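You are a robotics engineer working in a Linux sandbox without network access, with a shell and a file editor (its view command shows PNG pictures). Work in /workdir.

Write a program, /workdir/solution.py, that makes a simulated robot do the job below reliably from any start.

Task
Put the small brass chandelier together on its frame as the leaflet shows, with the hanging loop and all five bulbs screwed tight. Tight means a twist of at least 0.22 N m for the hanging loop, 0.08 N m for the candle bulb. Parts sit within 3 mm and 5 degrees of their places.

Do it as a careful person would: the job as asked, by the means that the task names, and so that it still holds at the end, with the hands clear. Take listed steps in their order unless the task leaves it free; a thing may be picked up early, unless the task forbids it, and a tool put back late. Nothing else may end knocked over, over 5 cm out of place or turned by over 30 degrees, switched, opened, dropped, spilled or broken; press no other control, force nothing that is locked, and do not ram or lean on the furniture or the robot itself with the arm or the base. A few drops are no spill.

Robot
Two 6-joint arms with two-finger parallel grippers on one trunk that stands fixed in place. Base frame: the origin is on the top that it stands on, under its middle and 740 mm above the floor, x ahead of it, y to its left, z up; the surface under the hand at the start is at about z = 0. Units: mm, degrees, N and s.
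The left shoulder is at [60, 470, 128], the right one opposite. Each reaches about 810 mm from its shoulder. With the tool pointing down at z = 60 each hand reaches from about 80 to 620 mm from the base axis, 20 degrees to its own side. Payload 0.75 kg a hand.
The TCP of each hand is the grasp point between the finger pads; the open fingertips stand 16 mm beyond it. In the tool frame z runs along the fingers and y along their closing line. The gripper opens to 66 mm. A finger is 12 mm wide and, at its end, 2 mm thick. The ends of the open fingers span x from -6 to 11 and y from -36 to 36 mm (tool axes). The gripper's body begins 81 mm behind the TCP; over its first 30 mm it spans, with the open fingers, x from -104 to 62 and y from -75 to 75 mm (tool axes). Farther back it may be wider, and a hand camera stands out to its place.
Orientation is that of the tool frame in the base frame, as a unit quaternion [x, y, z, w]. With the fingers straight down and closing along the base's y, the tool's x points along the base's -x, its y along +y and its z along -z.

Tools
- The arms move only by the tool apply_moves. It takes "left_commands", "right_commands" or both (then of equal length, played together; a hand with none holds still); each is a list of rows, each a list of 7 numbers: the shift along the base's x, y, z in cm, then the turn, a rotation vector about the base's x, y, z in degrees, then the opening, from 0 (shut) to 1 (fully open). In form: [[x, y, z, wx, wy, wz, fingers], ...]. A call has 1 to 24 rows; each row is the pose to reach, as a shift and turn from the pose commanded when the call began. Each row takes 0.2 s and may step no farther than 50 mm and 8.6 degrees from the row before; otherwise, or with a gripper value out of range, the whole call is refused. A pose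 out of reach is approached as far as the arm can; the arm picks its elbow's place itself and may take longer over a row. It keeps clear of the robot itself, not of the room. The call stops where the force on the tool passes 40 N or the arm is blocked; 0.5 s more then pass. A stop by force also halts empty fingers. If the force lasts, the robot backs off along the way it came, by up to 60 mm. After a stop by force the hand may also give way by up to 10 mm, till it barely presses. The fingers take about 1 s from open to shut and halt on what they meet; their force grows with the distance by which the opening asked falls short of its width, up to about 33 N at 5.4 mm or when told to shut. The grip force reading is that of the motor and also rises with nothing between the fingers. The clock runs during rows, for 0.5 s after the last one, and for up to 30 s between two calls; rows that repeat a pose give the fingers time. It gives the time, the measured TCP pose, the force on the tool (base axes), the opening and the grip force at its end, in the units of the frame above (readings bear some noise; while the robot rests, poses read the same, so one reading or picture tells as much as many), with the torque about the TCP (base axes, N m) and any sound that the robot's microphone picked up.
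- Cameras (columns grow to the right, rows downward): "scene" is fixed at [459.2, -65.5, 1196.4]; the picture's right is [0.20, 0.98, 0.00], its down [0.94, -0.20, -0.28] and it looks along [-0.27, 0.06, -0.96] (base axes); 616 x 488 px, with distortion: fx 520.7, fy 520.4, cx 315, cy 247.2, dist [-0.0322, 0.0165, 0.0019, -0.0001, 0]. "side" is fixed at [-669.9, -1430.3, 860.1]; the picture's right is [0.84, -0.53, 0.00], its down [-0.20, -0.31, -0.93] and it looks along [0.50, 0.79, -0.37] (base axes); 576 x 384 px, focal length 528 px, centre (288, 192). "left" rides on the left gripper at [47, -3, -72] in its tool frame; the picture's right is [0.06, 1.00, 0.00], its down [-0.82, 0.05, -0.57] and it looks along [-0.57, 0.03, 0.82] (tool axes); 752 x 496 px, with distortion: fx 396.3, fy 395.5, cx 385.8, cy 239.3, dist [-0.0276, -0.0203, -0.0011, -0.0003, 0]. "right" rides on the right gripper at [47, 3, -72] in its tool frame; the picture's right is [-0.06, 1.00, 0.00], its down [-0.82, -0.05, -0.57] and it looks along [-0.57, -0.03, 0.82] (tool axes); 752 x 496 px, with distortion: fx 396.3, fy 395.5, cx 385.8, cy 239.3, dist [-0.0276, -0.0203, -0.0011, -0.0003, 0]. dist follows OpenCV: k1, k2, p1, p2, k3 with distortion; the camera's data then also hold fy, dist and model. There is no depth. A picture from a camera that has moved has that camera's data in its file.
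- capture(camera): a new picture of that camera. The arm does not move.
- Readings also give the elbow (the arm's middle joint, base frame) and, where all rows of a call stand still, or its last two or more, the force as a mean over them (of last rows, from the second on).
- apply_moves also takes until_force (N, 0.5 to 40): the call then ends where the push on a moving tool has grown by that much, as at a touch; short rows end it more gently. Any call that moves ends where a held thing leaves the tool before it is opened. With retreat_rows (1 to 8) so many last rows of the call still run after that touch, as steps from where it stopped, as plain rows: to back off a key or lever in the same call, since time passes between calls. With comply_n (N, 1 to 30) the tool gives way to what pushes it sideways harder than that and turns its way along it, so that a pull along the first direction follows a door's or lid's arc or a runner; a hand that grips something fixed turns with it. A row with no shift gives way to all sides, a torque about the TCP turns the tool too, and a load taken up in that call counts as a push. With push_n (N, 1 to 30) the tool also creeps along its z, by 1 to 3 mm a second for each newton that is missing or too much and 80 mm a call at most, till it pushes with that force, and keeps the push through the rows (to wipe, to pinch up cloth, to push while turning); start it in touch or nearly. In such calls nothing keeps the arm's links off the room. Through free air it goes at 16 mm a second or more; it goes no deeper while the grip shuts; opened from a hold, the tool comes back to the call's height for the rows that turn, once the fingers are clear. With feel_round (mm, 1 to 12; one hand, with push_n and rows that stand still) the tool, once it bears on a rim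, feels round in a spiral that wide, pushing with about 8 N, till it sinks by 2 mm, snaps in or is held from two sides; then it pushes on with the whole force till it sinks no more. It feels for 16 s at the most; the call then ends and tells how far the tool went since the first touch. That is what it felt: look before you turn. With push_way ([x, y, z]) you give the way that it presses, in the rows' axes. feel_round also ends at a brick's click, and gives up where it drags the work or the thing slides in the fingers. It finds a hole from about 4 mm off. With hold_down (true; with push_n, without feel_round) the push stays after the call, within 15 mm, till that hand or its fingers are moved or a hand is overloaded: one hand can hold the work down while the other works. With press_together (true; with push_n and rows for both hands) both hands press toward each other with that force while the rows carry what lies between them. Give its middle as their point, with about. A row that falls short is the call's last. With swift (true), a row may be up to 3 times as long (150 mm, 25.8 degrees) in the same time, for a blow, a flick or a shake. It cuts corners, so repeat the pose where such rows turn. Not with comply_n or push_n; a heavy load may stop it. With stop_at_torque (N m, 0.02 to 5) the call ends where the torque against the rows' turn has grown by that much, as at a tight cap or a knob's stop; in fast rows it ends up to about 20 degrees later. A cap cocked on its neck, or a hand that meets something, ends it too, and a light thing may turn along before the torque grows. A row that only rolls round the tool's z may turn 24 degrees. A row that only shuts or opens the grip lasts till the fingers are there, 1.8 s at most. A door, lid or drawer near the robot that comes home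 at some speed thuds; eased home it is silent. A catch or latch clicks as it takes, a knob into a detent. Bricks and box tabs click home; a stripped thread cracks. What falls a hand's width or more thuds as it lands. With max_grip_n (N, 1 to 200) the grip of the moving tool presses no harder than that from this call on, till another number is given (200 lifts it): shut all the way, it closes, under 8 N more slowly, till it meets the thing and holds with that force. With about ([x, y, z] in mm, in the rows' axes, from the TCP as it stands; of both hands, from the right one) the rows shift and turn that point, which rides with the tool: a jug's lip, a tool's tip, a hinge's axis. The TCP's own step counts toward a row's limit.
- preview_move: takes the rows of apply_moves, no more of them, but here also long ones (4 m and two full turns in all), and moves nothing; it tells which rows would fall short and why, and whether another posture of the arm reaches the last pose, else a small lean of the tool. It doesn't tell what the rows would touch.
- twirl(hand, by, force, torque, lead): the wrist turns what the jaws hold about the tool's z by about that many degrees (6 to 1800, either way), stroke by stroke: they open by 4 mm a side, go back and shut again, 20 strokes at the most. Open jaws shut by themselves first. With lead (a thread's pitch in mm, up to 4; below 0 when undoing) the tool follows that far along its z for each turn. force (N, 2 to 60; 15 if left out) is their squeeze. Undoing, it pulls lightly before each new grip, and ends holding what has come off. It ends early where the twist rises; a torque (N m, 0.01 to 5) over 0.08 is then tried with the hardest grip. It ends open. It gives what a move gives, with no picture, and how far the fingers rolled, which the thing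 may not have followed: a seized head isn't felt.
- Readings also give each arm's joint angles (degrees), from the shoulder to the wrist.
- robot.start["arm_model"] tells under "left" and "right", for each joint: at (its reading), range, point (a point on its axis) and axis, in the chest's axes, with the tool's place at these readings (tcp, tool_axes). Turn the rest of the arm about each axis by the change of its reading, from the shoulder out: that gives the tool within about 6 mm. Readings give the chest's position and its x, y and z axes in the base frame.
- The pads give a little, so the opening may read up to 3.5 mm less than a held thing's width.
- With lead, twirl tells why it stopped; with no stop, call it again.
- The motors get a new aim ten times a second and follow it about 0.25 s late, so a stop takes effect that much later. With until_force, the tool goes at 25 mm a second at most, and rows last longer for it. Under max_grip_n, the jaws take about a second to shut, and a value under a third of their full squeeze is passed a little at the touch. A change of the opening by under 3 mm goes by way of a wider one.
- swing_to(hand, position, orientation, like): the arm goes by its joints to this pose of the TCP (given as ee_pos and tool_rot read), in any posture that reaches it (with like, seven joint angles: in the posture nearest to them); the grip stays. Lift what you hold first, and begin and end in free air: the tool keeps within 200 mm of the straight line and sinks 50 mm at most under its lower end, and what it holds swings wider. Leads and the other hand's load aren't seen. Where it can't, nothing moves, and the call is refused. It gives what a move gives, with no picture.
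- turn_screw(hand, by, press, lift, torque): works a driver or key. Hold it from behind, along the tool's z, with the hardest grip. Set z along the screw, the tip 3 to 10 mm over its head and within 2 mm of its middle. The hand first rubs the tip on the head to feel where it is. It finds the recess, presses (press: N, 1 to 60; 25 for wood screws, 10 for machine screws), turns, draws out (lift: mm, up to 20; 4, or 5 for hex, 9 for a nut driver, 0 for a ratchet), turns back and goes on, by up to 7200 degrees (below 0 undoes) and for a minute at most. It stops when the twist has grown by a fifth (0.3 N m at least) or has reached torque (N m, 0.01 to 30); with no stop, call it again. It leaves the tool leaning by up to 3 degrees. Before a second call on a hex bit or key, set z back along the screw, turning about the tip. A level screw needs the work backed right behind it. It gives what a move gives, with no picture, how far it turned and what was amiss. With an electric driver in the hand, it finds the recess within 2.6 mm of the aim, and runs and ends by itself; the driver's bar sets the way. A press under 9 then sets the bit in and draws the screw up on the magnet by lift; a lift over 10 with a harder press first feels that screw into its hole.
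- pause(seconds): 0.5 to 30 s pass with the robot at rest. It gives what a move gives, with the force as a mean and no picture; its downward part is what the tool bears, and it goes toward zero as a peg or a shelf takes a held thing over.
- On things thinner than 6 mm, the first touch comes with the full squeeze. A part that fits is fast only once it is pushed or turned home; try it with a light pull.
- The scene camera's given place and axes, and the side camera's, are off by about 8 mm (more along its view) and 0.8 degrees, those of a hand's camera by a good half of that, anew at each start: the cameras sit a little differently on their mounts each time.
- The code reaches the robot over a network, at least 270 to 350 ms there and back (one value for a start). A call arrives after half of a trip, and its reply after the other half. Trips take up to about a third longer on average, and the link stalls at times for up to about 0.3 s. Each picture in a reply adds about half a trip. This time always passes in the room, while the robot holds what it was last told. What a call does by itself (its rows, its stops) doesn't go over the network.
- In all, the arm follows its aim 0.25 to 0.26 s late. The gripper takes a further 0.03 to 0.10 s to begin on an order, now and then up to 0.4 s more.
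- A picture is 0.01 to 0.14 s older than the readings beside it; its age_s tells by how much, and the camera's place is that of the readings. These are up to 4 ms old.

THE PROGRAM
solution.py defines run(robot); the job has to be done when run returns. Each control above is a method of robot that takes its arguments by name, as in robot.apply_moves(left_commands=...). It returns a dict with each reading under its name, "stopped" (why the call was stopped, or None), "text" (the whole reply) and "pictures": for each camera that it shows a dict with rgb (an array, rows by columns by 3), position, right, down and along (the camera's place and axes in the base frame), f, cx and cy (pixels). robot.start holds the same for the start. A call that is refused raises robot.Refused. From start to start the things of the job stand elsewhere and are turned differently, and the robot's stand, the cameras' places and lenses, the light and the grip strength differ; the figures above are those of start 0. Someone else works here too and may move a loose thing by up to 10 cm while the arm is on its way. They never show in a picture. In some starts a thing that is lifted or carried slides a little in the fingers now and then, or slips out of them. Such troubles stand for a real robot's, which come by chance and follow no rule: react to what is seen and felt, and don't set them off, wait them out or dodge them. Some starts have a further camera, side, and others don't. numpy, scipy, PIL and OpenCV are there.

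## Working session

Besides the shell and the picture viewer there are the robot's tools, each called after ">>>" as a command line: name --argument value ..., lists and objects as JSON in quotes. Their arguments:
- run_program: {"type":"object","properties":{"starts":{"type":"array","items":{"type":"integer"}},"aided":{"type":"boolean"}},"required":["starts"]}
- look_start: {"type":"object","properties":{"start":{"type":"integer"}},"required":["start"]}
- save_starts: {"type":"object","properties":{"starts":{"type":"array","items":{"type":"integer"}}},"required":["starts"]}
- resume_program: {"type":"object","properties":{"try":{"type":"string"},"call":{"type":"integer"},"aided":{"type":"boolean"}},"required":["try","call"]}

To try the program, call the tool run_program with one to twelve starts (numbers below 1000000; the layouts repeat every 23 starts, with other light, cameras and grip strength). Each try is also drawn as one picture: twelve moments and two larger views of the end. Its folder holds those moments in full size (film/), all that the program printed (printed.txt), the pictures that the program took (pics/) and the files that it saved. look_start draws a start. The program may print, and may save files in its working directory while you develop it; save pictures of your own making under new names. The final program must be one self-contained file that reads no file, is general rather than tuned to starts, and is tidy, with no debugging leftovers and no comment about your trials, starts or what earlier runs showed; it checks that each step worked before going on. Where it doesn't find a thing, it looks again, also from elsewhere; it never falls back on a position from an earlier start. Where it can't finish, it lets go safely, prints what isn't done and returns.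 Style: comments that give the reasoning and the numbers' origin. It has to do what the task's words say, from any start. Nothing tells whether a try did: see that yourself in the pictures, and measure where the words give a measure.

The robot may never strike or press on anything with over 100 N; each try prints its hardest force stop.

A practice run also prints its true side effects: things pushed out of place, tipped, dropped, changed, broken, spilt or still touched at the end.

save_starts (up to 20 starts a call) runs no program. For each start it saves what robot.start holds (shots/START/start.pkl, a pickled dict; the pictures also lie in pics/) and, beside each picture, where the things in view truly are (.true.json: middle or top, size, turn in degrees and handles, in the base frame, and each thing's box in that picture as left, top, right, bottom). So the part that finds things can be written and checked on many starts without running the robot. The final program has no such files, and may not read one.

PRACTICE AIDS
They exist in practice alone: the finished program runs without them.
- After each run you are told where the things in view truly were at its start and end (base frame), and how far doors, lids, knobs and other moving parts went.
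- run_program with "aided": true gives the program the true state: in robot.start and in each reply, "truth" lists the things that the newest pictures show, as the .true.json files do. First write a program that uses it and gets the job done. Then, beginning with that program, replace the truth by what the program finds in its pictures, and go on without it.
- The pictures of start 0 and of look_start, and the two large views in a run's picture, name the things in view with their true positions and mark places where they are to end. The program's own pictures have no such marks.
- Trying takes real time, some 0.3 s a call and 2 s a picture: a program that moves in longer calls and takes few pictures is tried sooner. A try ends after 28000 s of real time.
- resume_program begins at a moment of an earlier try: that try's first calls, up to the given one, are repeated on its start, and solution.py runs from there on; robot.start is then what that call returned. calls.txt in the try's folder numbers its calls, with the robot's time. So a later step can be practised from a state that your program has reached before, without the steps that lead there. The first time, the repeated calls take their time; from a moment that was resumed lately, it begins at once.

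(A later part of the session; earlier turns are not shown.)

```bash
cd /workdir; ls; wc -l src/* w/*.py; cat src/0* src/10_math.py src/20_kin.py src/30_shapes.py
```

```text
pics
runs
shots
solution.py
src
start0
w
    69 src/10_math.py
    61 src/20_kin.py
   169 src/30_shapes.py
   167 src/40_vision.py
   127 src/50_arm.py
   123 src/60_plan.py
   160 src/70_site.py
    15 w/aim.py
    33 w/ba0.py
   173 w/ba1.py
    14 w/ba2.py
    35 w/ba3.py
    25 w/ba4.py
    23 w/dev.py
    49 w/err1.py
    13 w/err2.py
    72 w/explib.py
    25 w/fake.py
    26 w/fk0.py
    29 w/frames.py
    18 w/gr.py
    16 w/kept.py
     9 w/lg.py
     9 w/mk.py
    15 w/mont.py
    57 w/prof.py
    20 w/prof2.py
    13 w/rec.py
    22 w/rect.py
     4 w/rect2.py
    35 w/sag.py
    17 w/sag2.py
    21 w/sag3.py
    16 w/servo.py
     4 w/show.py
    11 w/t.py
     4 w/t2.py
    82 w/vis.py
    27 w/x1.py
    10 w/x1a.py
    12 w/x2.py
     9 w/x3.py
    20 w/x4.py
    15 w/x5.py
    16 w/x6.py
    10 w/x7.py
    11 w/x8.py
   138 w/xlib.py
  2049 total
import copy

import numpy as np
import cv2
from scipy.optimize import least_squares
from scipy.sparse.csgraph import dijkstra
from scipy.spatial import ConvexHull, cKDTree
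from scipy.spatial.transform import Rotation

HANDS = ("left", "right")
UP = np.array([0.0, 0.0, 1.0])


class Trouble(Exception):
    """A step did not work out."""


# ---------------------------------------------------------------- geometry
# Lengths are in mm and angles in degrees. A pose is a 4 x 4 matrix.

def unit(v):
    return v / np.maximum(np.linalg.norm(v, axis=-1, keepdims=True), 1e-9)


def pose(at=(0, 0, 0), turn=(0, 0, 0)):
    """Pose from a place and a rotation vector."""
    T = np.eye(4)
    T[:3, :3] = cv2.Rodrigues(np.radians(np.asarray(turn, float)))[0]
    T[:3, 3] = at
    return T


def spin(axis, angle):
    """Turn about x, y or z (axis 0, 1, 2); an array of angles gives an array of poses."""
    angle = np.radians(angle)
    T = np.zeros(np.shape(angle) + (4, 4))
    i, j = (axis + 1) % 3, (axis + 2) % 3
    T[..., axis, axis] = T[..., 3, 3] = 1
    T[..., i, i] = T[..., j, j] = np.cos(angle)
    T[..., j, i] = np.sin(angle)
    T[..., i, j] = -np.sin(angle)
    return T


def inv(T):
    return np.linalg.inv(T)


def put(T, points):
    """Points given in the frame(s) T, in the outer frame."""
    return points @ np.swapaxes(T[..., :3, :3], -1, -2) + T[..., None, :3, 3]


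def between(A, B):
    """Shift and rotation vector, in the outer axes, that take pose A to pose B."""
    turn = Rotation.from_matrix(B[:3, :3] @ A[:3, :3].T).as_rotvec(degrees=True)
    return np.r_[B[:3, 3] - A[:3, 3], turn]


def moved(T, step):
    """The pose T after such a shift and turn."""
    out = pose(turn=step[3:]) @ T
    out[:3, 3] = T[:3, 3] + step[:3]
    return out


def angle_between(a, b):
    return np.degrees(np.arccos(np.clip(unit(a) @ unit(b), -1, 1)))


# -------------------------------------------------------------- kinematics
# Link lengths and joint ranges as robot.start["arm_model"] gives them.

SHOULDER = {"left": np.array([60.0, 470.0, 128.0]), "right": np.array([60.0, -470.0, 128.0])}
ELBOW = np.array([59.5, 0.0, 300.0])
FOREARM, TOOL = 300.0, 199.8
JOINT_AXES = (2, 1, 1, 2, 1, 2)
JOINT_STEPS = [pose(v) for v in ([0, 0, 0], ELBOW, [0, 0, FOREARM], [0, 0, 0], [0, 0, 0], [0, 0, TOOL])]
# The ranges less a few degrees. The elbow stays 12 degrees short of straight (11) and the wrist
# bent by 15, since small errors of the tool grow into large joint moves at those two places.
JOINT_LOW = np.array([-170, -98, 23, -170, 15, -170])
JOINT_HIGH = np.array([170, 67, 172, 170, 123, 170])
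NO_ERROR = np.zeros(17)


def links(hand, q, error=NO_ERROR):
    """Poses at shoulder, elbow, wrist (three) and tool for joint angles q (..., 6).

    error: shift (3) and lean (2) of the arm's foot, then the zero error of each joint (6)."""
    T = pose(SHOULDER[hand] + error[:3], [error[3], error[4], 0])
    out = []
    for j in range(6):
        T = T @ spin(JOINT_AXES[j], q[..., j] + error[5 + j]) @ JOINT_STEPS[j]
        out.append(T)
    return out


def forward(hand, q, error=NO_ERROR):
    return links(hand, q, error)[-1]


def inverse(hand, T, error=NO_ERROR):
    """Joint angles, elbow up, for tool poses T (..., 4, 4). Out of reach, the elbow is straight."""
    T = inv(pose(SHOULDER[hand] + error[:3], [error[3], error[4], 0])) @ T
    x, y, z = np.moveaxis(T[..., :3, 3] - TOOL * T[..., :3, 2], -1, 0)
    upper, crook = np.linalg.norm(ELBOW), np.arctan2(ELBOW[0], ELBOW[2])
    bend = np.arccos(np.clip((x * x + y * y + z * z - upper ** 2 - FOREARM ** 2) / (2 * upper * FOREARM), -1, 1))
    lift = np.arctan2(np.hypot(x, y), z) - np.arctan2(FOREARM * np.sin(bend), upper + FOREARM * np.cos(bend))
    q = np.degrees([np.arctan2(y, x), lift - crook, bend + crook])
    M = np.swapaxes(spin(2, q[0]) @ spin(1, q[1] + q[2]), -1, -2) @ T
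    wrist = np.degrees([np.arctan2(M[..., 1, 2], M[..., 0, 2]), np.arccos(np.clip(M[..., 2, 2], -1, 1)),
                        np.arctan2(M[..., 2, 1], -M[..., 2, 0])])
    return np.stack([*q, *wrist], -1) - error[5:11]


def jacobian(hand, q):
    """Shift (mm) and turn (degrees) of the tool for a degree of each joint."""
    T = forward(hand, q)
    return np.array([between(T, U) * 100 for U in forward(hand, q + 0.01 * np.eye(6))]).T


def read_joints(hand, reply):
    """The readings count the left arm's three roll joints the other way round."""
    q = np.delete(np.array(reply[hand + "_joint angles"], float), 2)
    return q * ([-1, 1, 1, -1, 1, -1] if hand == "left" else 1)


def read_pose(hand, reply):
    return pose(reply[hand + "_ee_pos"], Rotation.from_quat(reply[hand + "_tool_rot"]).as_rotvec(degrees=True))


# ------------------------------------------------------------------ shapes
# A shape is a list of pieces. Each piece gives its outline as seen from an eye (points, their
# tangents and outward normals), tells which points it hides, and has a skin of points for
# keeping the arms clear of it.

def along(path, step):
    """Points about step apart on a polyline, with its direction there."""
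    path = np.asarray(path, float)
    run = np.r_[0, np.cumsum(np.linalg.norm(np.diff(path, axis=0), axis=1))]
    count = max(1, round(run[-1] / step))
    s = (np.arange(count) + 0.5) * run[-1] / count
    leg = np.searchsorted(run, s) - 1
    way = unit(path[leg + 1] - path[leg])
    return path[leg] + way * (s - run[leg])[:, None], way


def round_about(rz, phi):
    return np.c_[rz[:, 0] * np.cos(phi), rz[:, 0] * np.sin(phi), rz[:, 1]]


class Lathe:
    """A turned piece. Its profile (radius, height) runs from the bottom round the outside to the
    top; rims are the corners of the profile that show as an edge even inside the outline."""

    def __init__(self, profile, rims=(), at=(0, 0, 0)):
        self.at = np.array(at, float)
        self.profile = p = np.array(profile, float)
        self.wall, self.slope = along(p, 1.0)
        way = unit(np.diff(p, axis=0))
        self.normals = np.c_[way[:, 1], -way[:, 0]]
        bulging = [i for i in range(1, len(p) - 1) if way[i] @ self.normals[i - 1] < 0 or i in rims]
        self.corner, self.phi = np.vstack([[(i, a) for a in np.arange(0, 2 * np.pi, 1 / p[i, 0])] for i in bulging]).T
        self.corner = self.corner.astype(int)
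        self.rim = np.isin(self.corner, rims)
        rings = [(r, z, a) for r, z in along(p, 3.0)[0] for a in np.arange(0, 2 * np.pi, 3 / max(r, 1))]
        self.skin = round_about(np.array(rings), np.array(rings)[:, 2]) + self.at

    def outline(self, eye):
        x, y, height = eye - self.at
        far, side = np.hypot(x, y), np.arctan2(y, x)
        # On the wall: the two lines where the line of sight grazes it.
        normal = np.c_[self.slope[:, 1], -self.slope[:, 0]]
        cos = (normal * (self.wall - [0, height])).sum(1) / np.maximum(normal[:, 0] * far, 1e-9)
        k = np.flatnonzero(abs(cos) < 1)
        phi = side + np.r_[np.arccos(cos[k]), -np.arccos(cos[k])]
        k = np.r_[k, k]
        wall = [round_about(v[k], phi) for v in (self.wall, self.slope, normal)]
        # On a corner: where one of its two faces is turned to the eye, or on a rim both.
        at, below, above = self.profile[self.corner], self.normals[self.corner - 1], self.normals[self.corner]
        sight = np.c_[far * np.cos(self.phi), np.full(len(at), height)] - at
        faces = ((below * sight).sum(1) > 0).astype(int) + ((above * sight).sum(1) > 0)
        k = (faces == 1) | (self.rim & (faces == 2))
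        phi = side + self.phi[k]
        ring = [round_about(at[k], phi), np.c_[-np.sin(phi), np.cos(phi), 0 * phi],
                round_about(unit(below + above)[k], phi)]
        out = np.concatenate([np.stack(wall, 1), np.stack(ring, 1)])
        out[:, 0] += self.at
        return out

    def hides(self, points, eye):
        r, z = self.profile[:self.profile[:, 1].argmax() + 1].T
        z = np.maximum.accumulate(z) + 1e-6 * np.arange(len(z))
        p, way = points - self.at, unit(eye - points) + 1e-9
        # Only the stretch of each ray inside the piece's bounding cylinder is sampled.
        a, b = (way[:, :2] ** 2).sum(1), (p * way)[:, :2].sum(1)
        root = np.sqrt(np.maximum(b * b - a * ((p[:, :2] ** 2).sum(1) - r.max() ** 2), 0))
        ends = np.sort((z[[0, -1]] - p[:, 2:]) / way[:, 2:])
        first = np.max([(-b - root) / a, ends[:, 0], 0 * a + 0.5], 0)
        last = np.min([(-b + root) / a, ends[:, 1], np.linalg.norm(eye - points, axis=1)], 0)
        hidden = last > first
        t = first[hidden] + np.linspace(0.03, 0.999, 20)[:, None] * (last - first)[hidden]
        x, y, height = np.moveaxis(p[hidden] + t[..., None] * way[hidden], -1, 0)
        hidden[hidden] = (np.hypot(x, y) < np.interp(height, z, r)).any(0)
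        return hidden


class Tube:
    """A bent rod."""

    def __init__(self, path, radius):
        self.radius = radius
        self.core, self.way = along(path, 1.0)
        self.beads = self.core[::max(2, int(radius))]
        self.skin = (self.beads[:, None] + radius * np.r_[np.eye(3), -np.eye(3)]).reshape(-1, 3)

    def outline(self, eye):
        normal = unit(np.cross(self.way, self.core - eye))
        return np.concatenate([np.stack([self.core + self.radius * n, self.way, n], 1) for n in (normal, -normal)])

    def hides(self, points, eye):
        sight, beads = points - eye, self.beads - eye
        depth = unit(sight) @ beads.T
        miss = (beads ** 2).sum(1) - depth ** 2
        return ((miss < (0.9 * self.radius) ** 2) & (depth < np.linalg.norm(sight, axis=1)[:, None])).any(1)


class Block:
    """A convex solid, of which the edges along the given paths of corners show."""

    def __init__(self, corners, *paths):
        corners = np.array(corners, float)
        hull = ConvexHull(corners)
        self.planes = hull.equations
        self.core, self.way = np.concatenate([along(corners[list(path)], 1.0) for path in paths], axis=1)
        self.out = unit(self.core - corners.mean(0))
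        self.skin = np.vstack([along([p, q], 5.0)[0] for a, b, c in corners[hull.simplices]
                               for p, q in np.linspace([a, a + 0.1], [b, c], int(np.linalg.norm([b - a, c - a]) / 6))])

    def outline(self, eye):
        return np.stack([self.core, self.way, self.out], 1)

    def hides(self, points, eye):
        start, end = (v @ self.planes[:, :3].T + self.planes[:, 3] for v in (points, eye))
        cut = start / (start - end + 1e-9)
        return np.where(start > end, cut, 0).max(1).clip(0) < np.where(start < end, cut, 1).min(1).clip(None, 1)


class Shape:
    def __init__(self, *pieces):
        self.pieces = pieces
        self.skin = np.vstack([piece.skin for piece in pieces])
        self.middle = (self.skin.min(0) + self.skin.max(0)) / 2
        self.size = np.linalg.norm(self.skin - self.middle, axis=1).max()

    def hides(self, T, points, eye):
        """Which points, given in the outer frame, the shape at T hides from the eye."""
        points, eye = put(inv(T), points), put(inv(T), eye[None])[0]
        near = np.linalg.norm(np.cross(unit(points - eye), self.middle - eye), axis=1) < self.size + 2
        if near.any():
            near[near] = np.any([piece.hides(points[near], eye) for piece in self.pieces], 0)
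        return near


# All sizes below were measured by fitting these outlines to pictures from many sides.
# The origin of each shape is the middle of its foot.
SOCKET_CIRCLE, SOCKET_TOP, CUP_TOP, STEM_TOP, HUB_TOP = 148.0, 151.5, 93.0, 201.9, 86.3
SOCKETS = [spin(2, 180 - 72 * k) @ pose([SOCKET_CIRCLE, 0, 0]) for k in range(5)]
BRANCH = [(30.5, 0, 77.1), (42.5, 0, 93), (52.3, 0, 96.2), (69.1, 0, 97.1), (74, 0, 89.6), (89.2, 0, 41),
          (105.5, 0, 28.7), (120.1, 0, 27.2), (137, 0, 36.5), (145.7, 0, 52.5), (148.9, 0, 77.4)]
FRAME = Shape(
    Lathe([(0, 1.4), (44.2, 1.4), (44.2, 5.2), (0, 5.2)]),
    Lathe([(0, 16.2), (14.7, 20.3), (27.2, 30.6), (33.4, 41.8), (30.5, 53.3), (22.2, 59.4), (0, 59.4)]),
    Lathe([(0, 67.8), (30.7, 67.8), (30.7, 81.9), (21.5, HUB_TOP), (0, HUB_TOP)]),
    Lathe([(0, HUB_TOP), (4.9, HUB_TOP), (4.9, 199.3), (4.1, STEM_TOP), (0, STEM_TOP)]),
    *[piece for S in SOCKETS for piece in (
        Tube(put(S @ pose([-SOCKET_CIRCLE, 0, 0]), np.array(BRANCH)), 3.8),
        Lathe([(0, 77.1), (10.7, 77.1), (31.6, 81.5), (31.6, 82), (0, 82)], at=S[:3, 3]),
        Lathe([(0, 81.8), (6, 81.8), (10.8, 87.4), (14.1, 92), (0, 92)], rims=[3], at=S[:3, 3]),
        Lathe([(0, CUP_TOP), (9, CUP_TOP), (9, 149.5), (7.6, SOCKET_TOP), (0, SOCKET_TOP)], at=S[:3, 3]))])
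RING = np.array([(15.45 * np.cos(a), 0, 33.9 + 15.45 * np.sin(a)) for a in np.linspace(0, 2 * np.pi, 41)])
SHAPES = {
    "column": Shape(Lathe([(0, 0), (19.9, 0), (19.6, 0.4), (16.6, 3.1), (14.5, 6), (13.8, 9), (14.4, 12.5),
                           (18.6, 16.5), (21.4, 21), (22.4, 25.5), (22.7, 29.5), (21.5, 34.5), (17.7, 43.5),
                           (13.8, 53.5), (11.7, 61.5), (10.2, 67.5), (9.7, 73.5), (10.6, 78.5), (12.9, 81.7),
                           (5.4, 81.7), (5.4, 70), (0, 70)], rims=[18, 19])),
    "crown": Shape(Lathe([(0, 0), (14.3, 0), (12, 2.5), (11.1, 6), (14.7, 8.8), (19, 11), (24.9, 13.5), (25.7, 16.5),
                          (25.7, 19.1), (22, 21.3), (14, 22.9), (5.4, 23.4), (5.4, 12), (0, 12)], rims=[11])),
    "loop": Shape(Lathe([(0, 0), (12.9, 0), (11.7, 6.5), (9.9, 13.2), (4.5, 20), (0, 20)], rims=[3]), Tube(RING, 3.3)),
    "sleeve": Shape(Lathe([(0, 0), (11.9, 0), (11.9, 57.6), (9.5, 57.6), (9.5, 45), (0, 45)], rims=[2, 3])),
    "bulb": Shape(Lathe([(0, 0), (2.5, 0), (6, 3.5), (6, 14), (9.1, 14), (11.1, 21), (12.3, 25), (15.3, 32), (16.8, 39),
                         (17.1, 46), (16.7, 54), (14.3, 63), (11.5, 71), (8, 79), (3, 87.7), (0, 87.7)])),
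    # An A3 sheet that leans back on a stand, and the board in which the bulbs stand.
    "leaflet": Shape(Block([(-210, -96, 2), (210, -96, 2), (210, 38, 265), (-210, 38, 265), (-210, 96, 0),
                            (210, 96, 0)], (0, 1, 2, 3, 0))),
    "holder": Shape(Block([(x, y, z) for z in (0, 22) for x, y in ((-90, -57.5), (90, -57.5), (90, 57.5), (-90, 57.5))],
                          (0, 1, 2, 3, 0), (4, 5, 6, 7, 4))),
}
cat: 'src/0*': No such file or directory
```

```bash
cd /workdir; cat src/40_vision.py src/50_arm.py
```

```text
# ------------------------------------------------------------------ vision
# Things are found and measured by laying their outlines over the edges in a picture. That needs
# no fixed colours or brightness, which differ from camera to camera.

# Corners of one finger (tool axes; y counts outward from its pad).
FINGER = np.array([(x, y, z) for z, xs, ys in ((17, (-3, 8), (0, 3)), (-30, (-23, 20), (3, 18)),
                                               (-52, (-33, 28), (4, 27)), (-66, (-26, 22), (4, 27)))
                   for x in xs for y in ys], float)


def camera_pose(shot):
    """The camera's pose as the robot gives it."""
    axes = np.array([shot["right"], shot["down"], shot["along"]], float).T
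    return pose(shot["position"], Rotation.from_matrix(axes).as_rotvec(degrees=True))


def sample(image, pixels):
    at = pixels.astype(np.float32)
    return cv2.remap(image, at[..., 0], at[..., 1], cv2.INTER_LINEAR)


class Picture:
    def __init__(self, shot):
        self.given = self.T = camera_pose(shot)
        self.focal = np.array([shot["f"], shot.get("fy") or shot["f"]])
        self.centre = np.array([shot["cx"], shot["cy"]])
        self.dist = np.zeros(5) if shot.get("dist") is None else np.array(shot["dist"], float)
        # The root evens out grain and contrast between light and shade. Colour differences are
        # weighted up, as they mark the edge of a thing better than its shading does.
        r, g, b = np.moveaxis(cv2.GaussianBlur(16 * np.sqrt(shot["rgb"] + np.float32(4)), (0, 0), 0.7), -1, 0)
        self.tones = np.dstack([(r + g + b) / 3, 2.5 * (r - g), 1.5 * (g - b)])
        self.free = np.pad(np.ones(np.array(r.shape) - 8, np.float32), 4)
        self.grains = {}

    def bare(self):
        """The same without its pixels."""
        out = copy.copy(self)
        out.tones = out.free = out.grains = None
        return out

    @property
    def eye(self):
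        return self.T[:3, 3]

    def project(self, points):
        T = self.T.astype(points.dtype)
        x, y, depth = (T[:3, :3].T @ (points.reshape(-1, 3) - T[:3, 3]).T).reshape(3, *points.shape[:-1])
        # The lens model folds back far outside the picture, so points out there are pinned.
        x, y = np.clip([x, y] / np.maximum(depth, 1e-3), -1.2, 1.2)
        k1, k2, p1, p2, k3, fx, fy, cx, cy = map(float, [*self.dist, *self.focal, *self.centre])
        r2 = x * x + y * y
        scale = 1 + r2 * (k1 + r2 * (k2 + r2 * k3)) + 2 * (p1 * y + p2 * x)
        return np.stack([(x * scale + p2 * r2) * fx + cx, (y * scale + p1 * r2) * fy + cy], -1)

    def blank(self, points, margin):
        """Leaves out the part of the picture that a convex thing with these corners covers."""
        p = (points - self.eye) @ self.T[:3, :3]
        hull = cv2.convexHull((p[:, :2] / np.maximum(p[:, 2:], 2) * self.focal + self.centre).astype(np.int32))
        cv2.fillPoly(self.free, [hull], 0)
        cv2.polylines(self.free, [hull], True, 0, 2 * margin)

    def grain(self, blur):
        """Edge direction at each pixel as (cos, sin) of twice its angle, near length 1 on a clear edge."""
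        if blur not in self.grains:
            smooth = cv2.GaussianBlur(self.tones, (0, 0), 0.8)
            gx, gy = cv2.Sobel(smooth, -1, 1, 0) / 8, cv2.Sobel(smooth, -1, 0, 1) / 8
            field = np.dstack([(gx * gx - gy * gy).sum(2), 2 * (gx * gy).sum(2)])
            field *= (self.free / (np.linalg.norm(field, axis=2) + 16))[..., None]
            self.grains[blur] = cv2.GaussianBlur(field, (0, 0), blur)
        return self.grains[blur]

    def outline(self, shape, T, others=(), spacing=5):
        """Points of the shape's outline that nothing hides, about spacing pixels apart, and their tangents."""
        eye = put(inv(T), self.eye[None])[0]
        stride = max(1, round(spacing * np.linalg.norm(eye - shape.middle) / self.focal[0]))
        lines = np.concatenate([piece.outline(eye)[stride // 2::stride] for piece in shape.pieces]) @ T[:3, :3].T
        lines[:, 0] += T[:3, 3]
        for other, U in [(shape, T), *others]:
            lines = lines[~other.hides(U, lines[:, 0] + 0.4 * lines[:, 2], self.eye)]
        return lines[:, 0], lines[:, 1]

    def crossing(self, points, tangents):
        """Pixels of outline points, and the direction across the outline there."""
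        pixels = self.project(points)
        way = unit(self.project(points + 0.2 * tangents) - pixels)
        return pixels, way[..., ::-1] * [1, -1]

    def edges(self, pixels, across, reach):
        """How far across from each pixel the likeliest edge lies, and how strong it is."""
        s = np.arange(-reach - 1, reach + 1.1, 0.5)
        line = pixels[:, None] + s[:, None] * across[:, None]
        tones = sum(sample(self.tones, line + side * across[:, None, ::-1] * [1, -1]) for side in (-1.2, 0, 1.2)) / 3
        change = np.linalg.norm(tones[:, 2:] - tones[:, :-2], axis=2) * (sample(self.free, line)[:, 1:-1] > 0.9)
        a, b, c, s = change[:, :-2], change[:, 1:-1], change[:, 2:], s[2:-2]
        peaks = b * ((b >= a) & (b > c))
        best = np.arange(len(b)), (peaks * np.exp(-(s / reach) ** 2)).argmax(1)
        between_samples = 0.25 * (a - c)[best] / np.minimum((a - 2 * b + c)[best], -1e-6)
        return s[best[1]] + np.clip(between_samples, -0.5, 0.5), peaks[best]


def match(picture, shape, T, tries, blur, others=()):
    """How well the edges follow the shape at each of the poses tries (all near T), and how much
    of its outline is in view there; both are 1 at the most."""
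    points, tangents = picture.outline(shape, T, others, spacing=max(3, 2 * blur))
    if len(points) < 5:
        return np.zeros((2, len(tries)))
    few = slice(0, None, len(points) // 150 + 1)
    x, y = picture.crossing(points[few], tangents[few])[1].T
    pixels = picture.project(put(tries.astype(np.float32), put(inv(T), points[few]).astype(np.float32)))
    grain = sample(picture.grain(blur), pixels).reshape(len(tries), -1)
    return grain @ np.c_[x * x - y * y, 2 * x * y].ravel() / len(x), sample(picture.free, pixels).mean(1)


class Fit:
    """Moves a shape from the pose T till its outline lies on the edges in all the pictures.

    spread: how far (3 shifts, 3 turns; in the axes of pivot and about it) it may lie from guess.
    reaches: how many pixels to either side each round looks for an edge."""

    def __init__(self, pictures, shape, T, pivot, spread, reaches, others=(), guess=None):
        guess = T if guess is None else guess
        step = between(np.eye(4), inv(pivot) @ T @ inv(guess) @ pivot)
        for reach in reaches:
            self.T = pivot @ pose(step[:3], step[3:]) @ inv(pivot) @ guess
            self.sureness = np.diag(1 / np.square(spread, dtype=float))
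            pull = -self.sureness @ step
            self.seen = self.hits = 0
            for picture in pictures:
                points, tangents = picture.outline(shape, self.T, others)
                if len(points) == 0:
                    continue
                free = sample(picture.free, picture.project(points)[None])[0] > 0.9
                if not free.any():
                    continue
                points = points[free]
                pixels, across = picture.crossing(points, tangents[free])
                off, strength = picture.edges(pixels, across, reach)
                shift = np.stack([((picture.project(points + 0.1 * axis) - pixels) * across).sum(1) * 10
                                  for axis in pivot[:3, :3].T], 1)
                slope = np.c_[shift, np.radians(np.cross(put(inv(pivot), points) - step[:3], shift))]
                # Faint edges count little, and so do those that disagree with the rest. Neighbouring
                # points err together, so each is trusted to 2 pixels only.
                weight = np.clip((strength - 2) / 8, 0, 1) / (1 + (off / max(0.7, reach / 4)) ** 2) ** 2 / 4
                self.sureness += slope.T @ (slope * weight[:, None])
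                pull += slope.T @ (weight * off)
                self.seen += len(points)
                self.hits += int(((abs(off) < 1.2) & (strength > 3)).sum())
            step = step + np.linalg.solve(self.sureness, pull)
        self.T = pivot @ pose(step[:3], step[3:]) @ inv(pivot) @ guess
        self.share = self.hits / max(self.seen, 1)


def grid(*axes):
    return np.stack(np.meshgrid(*axes, indexing="ij"), -1).reshape(-1, len(axes))


def span(half, step):
    return np.arange(-round(half / step), round(half / step) + 1) * step


def poses(steps):
    """Poses from rows of a shift and a rotation vector."""
    T = np.tile(np.eye(4), (len(steps), 1, 1))
    T[:, :3, :3], T[:, :3, 3] = Rotation.from_rotvec(steps[:, 3:], degrees=True).as_matrix(), steps[:, :3]
    return T


# -------------------------------------------------------------------- arms

# Friction lets each joint trail its aim by about this much (degrees). The aim is set that far ahead.
PLAY = np.array([0.11, 0.55, 0.42, 0.11, 0.16, 0.12])
FULL_WIDTH = 66.0
# How far each error of an arm may be from zero: foot shift and lean, joint zeros, camera shift and turn.
ERROR_SPREAD = np.array([5, 5, 5, 0.4, 0.4, 0.7, 0.7, 0.7, 2, 2, 3, 4.5, 4.5, 4.5, 0.45, 0.45, 0.45])


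def hold_up(q):
    """The aim at which the soft joints rest at q under the arm's weight (fitted to aims and readings)."""
    upper, fore, roll, bend = np.radians([q[..., 1] + 11, q[..., 1] + q[..., 2], q[..., 3], q[..., 4]])
    sin, cos, none = np.sin, np.cos, 0 * upper
    return q - np.stack([none, 0.75 * sin(upper) + 0.5 * sin(fore), 0.5 * sin(fore), -0.55 * sin(fore) * sin(roll) * sin(bend),
                         0.3 * (sin(fore) * cos(roll) * cos(bend) + cos(fore) * sin(bend)), none], -1)


class Arm:
    """One arm. Its readings are off by up to a centimetre and some degrees, but in a fixed way;
    error holds what is known of that, and all poses here are the true ones."""

    def __init__(self, robot, hand):
        self.robot, self.hand = robot, hand
        self.error = NO_ERROR
        self.opening = 1.0
        self.held = None
        self.take(robot.start)
        self.aim = hold_up(self.q)
        self.mount = inv(self.reading) @ camera_pose(robot.start["pictures"][hand])
        self.view = self.develop(robot.start["pictures"][hand])  # tells what the open fingers leave free

    def take(self, reply):
        self.reply = reply
        self.reading = read_pose(self.hand, reply)
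        # The pose is read more finely than the joints, but tells them only away from a straight elbow or wrist.
        coarse, fine = read_joints(self.hand, reply), inverse(self.hand, self.reading)
        self.q = fine if abs(fine - coarse).max() < 0.5 else coarse
        self.width = reply[self.hand + "_grip_width"]
        self.force = np.array(reply.get(self.hand + "_mean force", reply[self.hand + "_wrist_force"]))
        self.moment = np.array(reply[self.hand + "_moment"])

    def true(self, q, error):
        """Turns a pose as read at the joint angles q into the true one."""
        return forward(self.hand, q, error) @ inv(forward(self.hand, q))

    @property
    def tool(self):
        return self.true(self.q, self.error) @ self.reading

    def lens(self, error):
        """The camera's true pose in the tool frame."""
        return moved(self.mount, error[11:])

    def joints_for(self, T):
        return inverse(self.hand, T, self.error)

    def send(self, aims, **options):
        """Takes the joints' aim through these values, one a row. Returns why it stopped, or None."""
        for first in range(0, len(aims), 24):
            start, self.aim = forward(self.hand, self.aim), aims[first:first + 24][-1]
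            steps = [between(start, T) for T in forward(self.hand, np.array(aims[first:first + 24]))]
            rows = [[*map(float, step[:3] / 10), *map(float, step[3:]), float(self.opening)] for step in steps]
            self.take(self.robot.apply_moves(**{self.hand + "_commands": rows}, **options))
            if self.reply["stopped"] or "out of reach" in self.reply["text"]:
                self.aim = hold_up(self.q)
                return self.reply["stopped"] or "out of reach"

    def glide(self, aims, speed=40, **options):
        """Takes the aim along a chain of values, at most speed mm and 8 degrees a row."""
        chain = [self.aim]
        for aim in aims:
            chain += list(np.linspace(chain[-1], aim, int(abs(aim - chain[-1]).max() / 0.1) + 2)[1:])
        T = forward(self.hand, np.array(chain))
        cost = np.maximum(np.linalg.norm(np.diff(T[:, :3, 3], axis=0), axis=1) / speed,
                          np.linalg.norm(np.diff(T[:, :3, :3], axis=0), axis=(1, 2)) / (2 ** 0.5 * np.radians(8)))
        cost = np.r_[0, np.cumsum(cost)]
        rows = np.searchsorted(cost, np.linspace(0, cost[-1], int(cost[-1]) + 2)[1:-1])
        return self.send([chain[k] for k in rows] + [chain[-1]] * 2, **options)

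    def follow(self, path, speed=40, **options):
        """Goes along a path of joint angles through free air."""
        # A free joint rests within its play of the aim; any more is an error of the reckoned aim.
        lead = np.clip(self.aim - hold_up(self.q), -PLAY, PLAY)
        self.aim, aims = hold_up(self.q) + lead, []
        for a, b in zip([self.q, *path], path):
            lead = lead + (PLAY * np.sign(b - a) - lead) * np.clip(abs(b - a) / 0.2 - 0.3, 0, 1)
            aims.append(hold_up(b) + lead)
        return self.glide(aims, speed, **options)

    def straight(self, goal, start=None):
        """Joint path on which the tool goes straight to the pose goal."""
        start = self.tool if start is None else start
        step = between(start, goal)
        count = int(max(np.linalg.norm(step[:3]) / 10, np.linalg.norm(step[3:]) / 3)) + 1
        return self.joints_for(np.array([moved(start, step * k / count) for k in range(1, count + 1)]))

    def settle(self, goal, within=0.7, point=np.zeros(3), tries=5):
        """Corrects in free air till a point that rides with the tool is that near its goal."""
        for _ in range(tries):
            off = np.linalg.norm(put(goal, point[None]) - put(self.tool, point[None]))
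            if off < within and np.linalg.norm(between(self.tool, goal)[3:]) < max(0.8, within):
                return
            self.follow([self.joints_for(goal)])

    def grip(self, width, force=200):
        """Sets the fingers to a width; 0 shuts them, with at most the given force."""
        self.opening = min(1.0, width / FULL_WIDTH)
        self.send([self.aim], max_grip_n=force)

    def picture(self):
        shot = self.robot.capture(camera=self.hand)["pictures"][self.hand]
        return self.develop(shot)

    def develop(self, shot):
        """A picture of the hand's camera, with its true pose and without the fingers."""
        picture = Picture(shot)
        picture.arm, picture.q, picture.reading = self, self.q, picture.given @ inv(self.mount)
        picture.T = self.camera(picture, self.error)
        for side in (-1, 1):
            corners = (FINGER + [0, self.width / 2, 0]) * [1, side, 1]
            picture.blank(put(picture.T @ inv(self.lens(self.error)), corners), 4)
        return picture

    def camera(self, picture, error):
        return self.true(picture.q, error) @ picture.reading @ self.lens(error)
```

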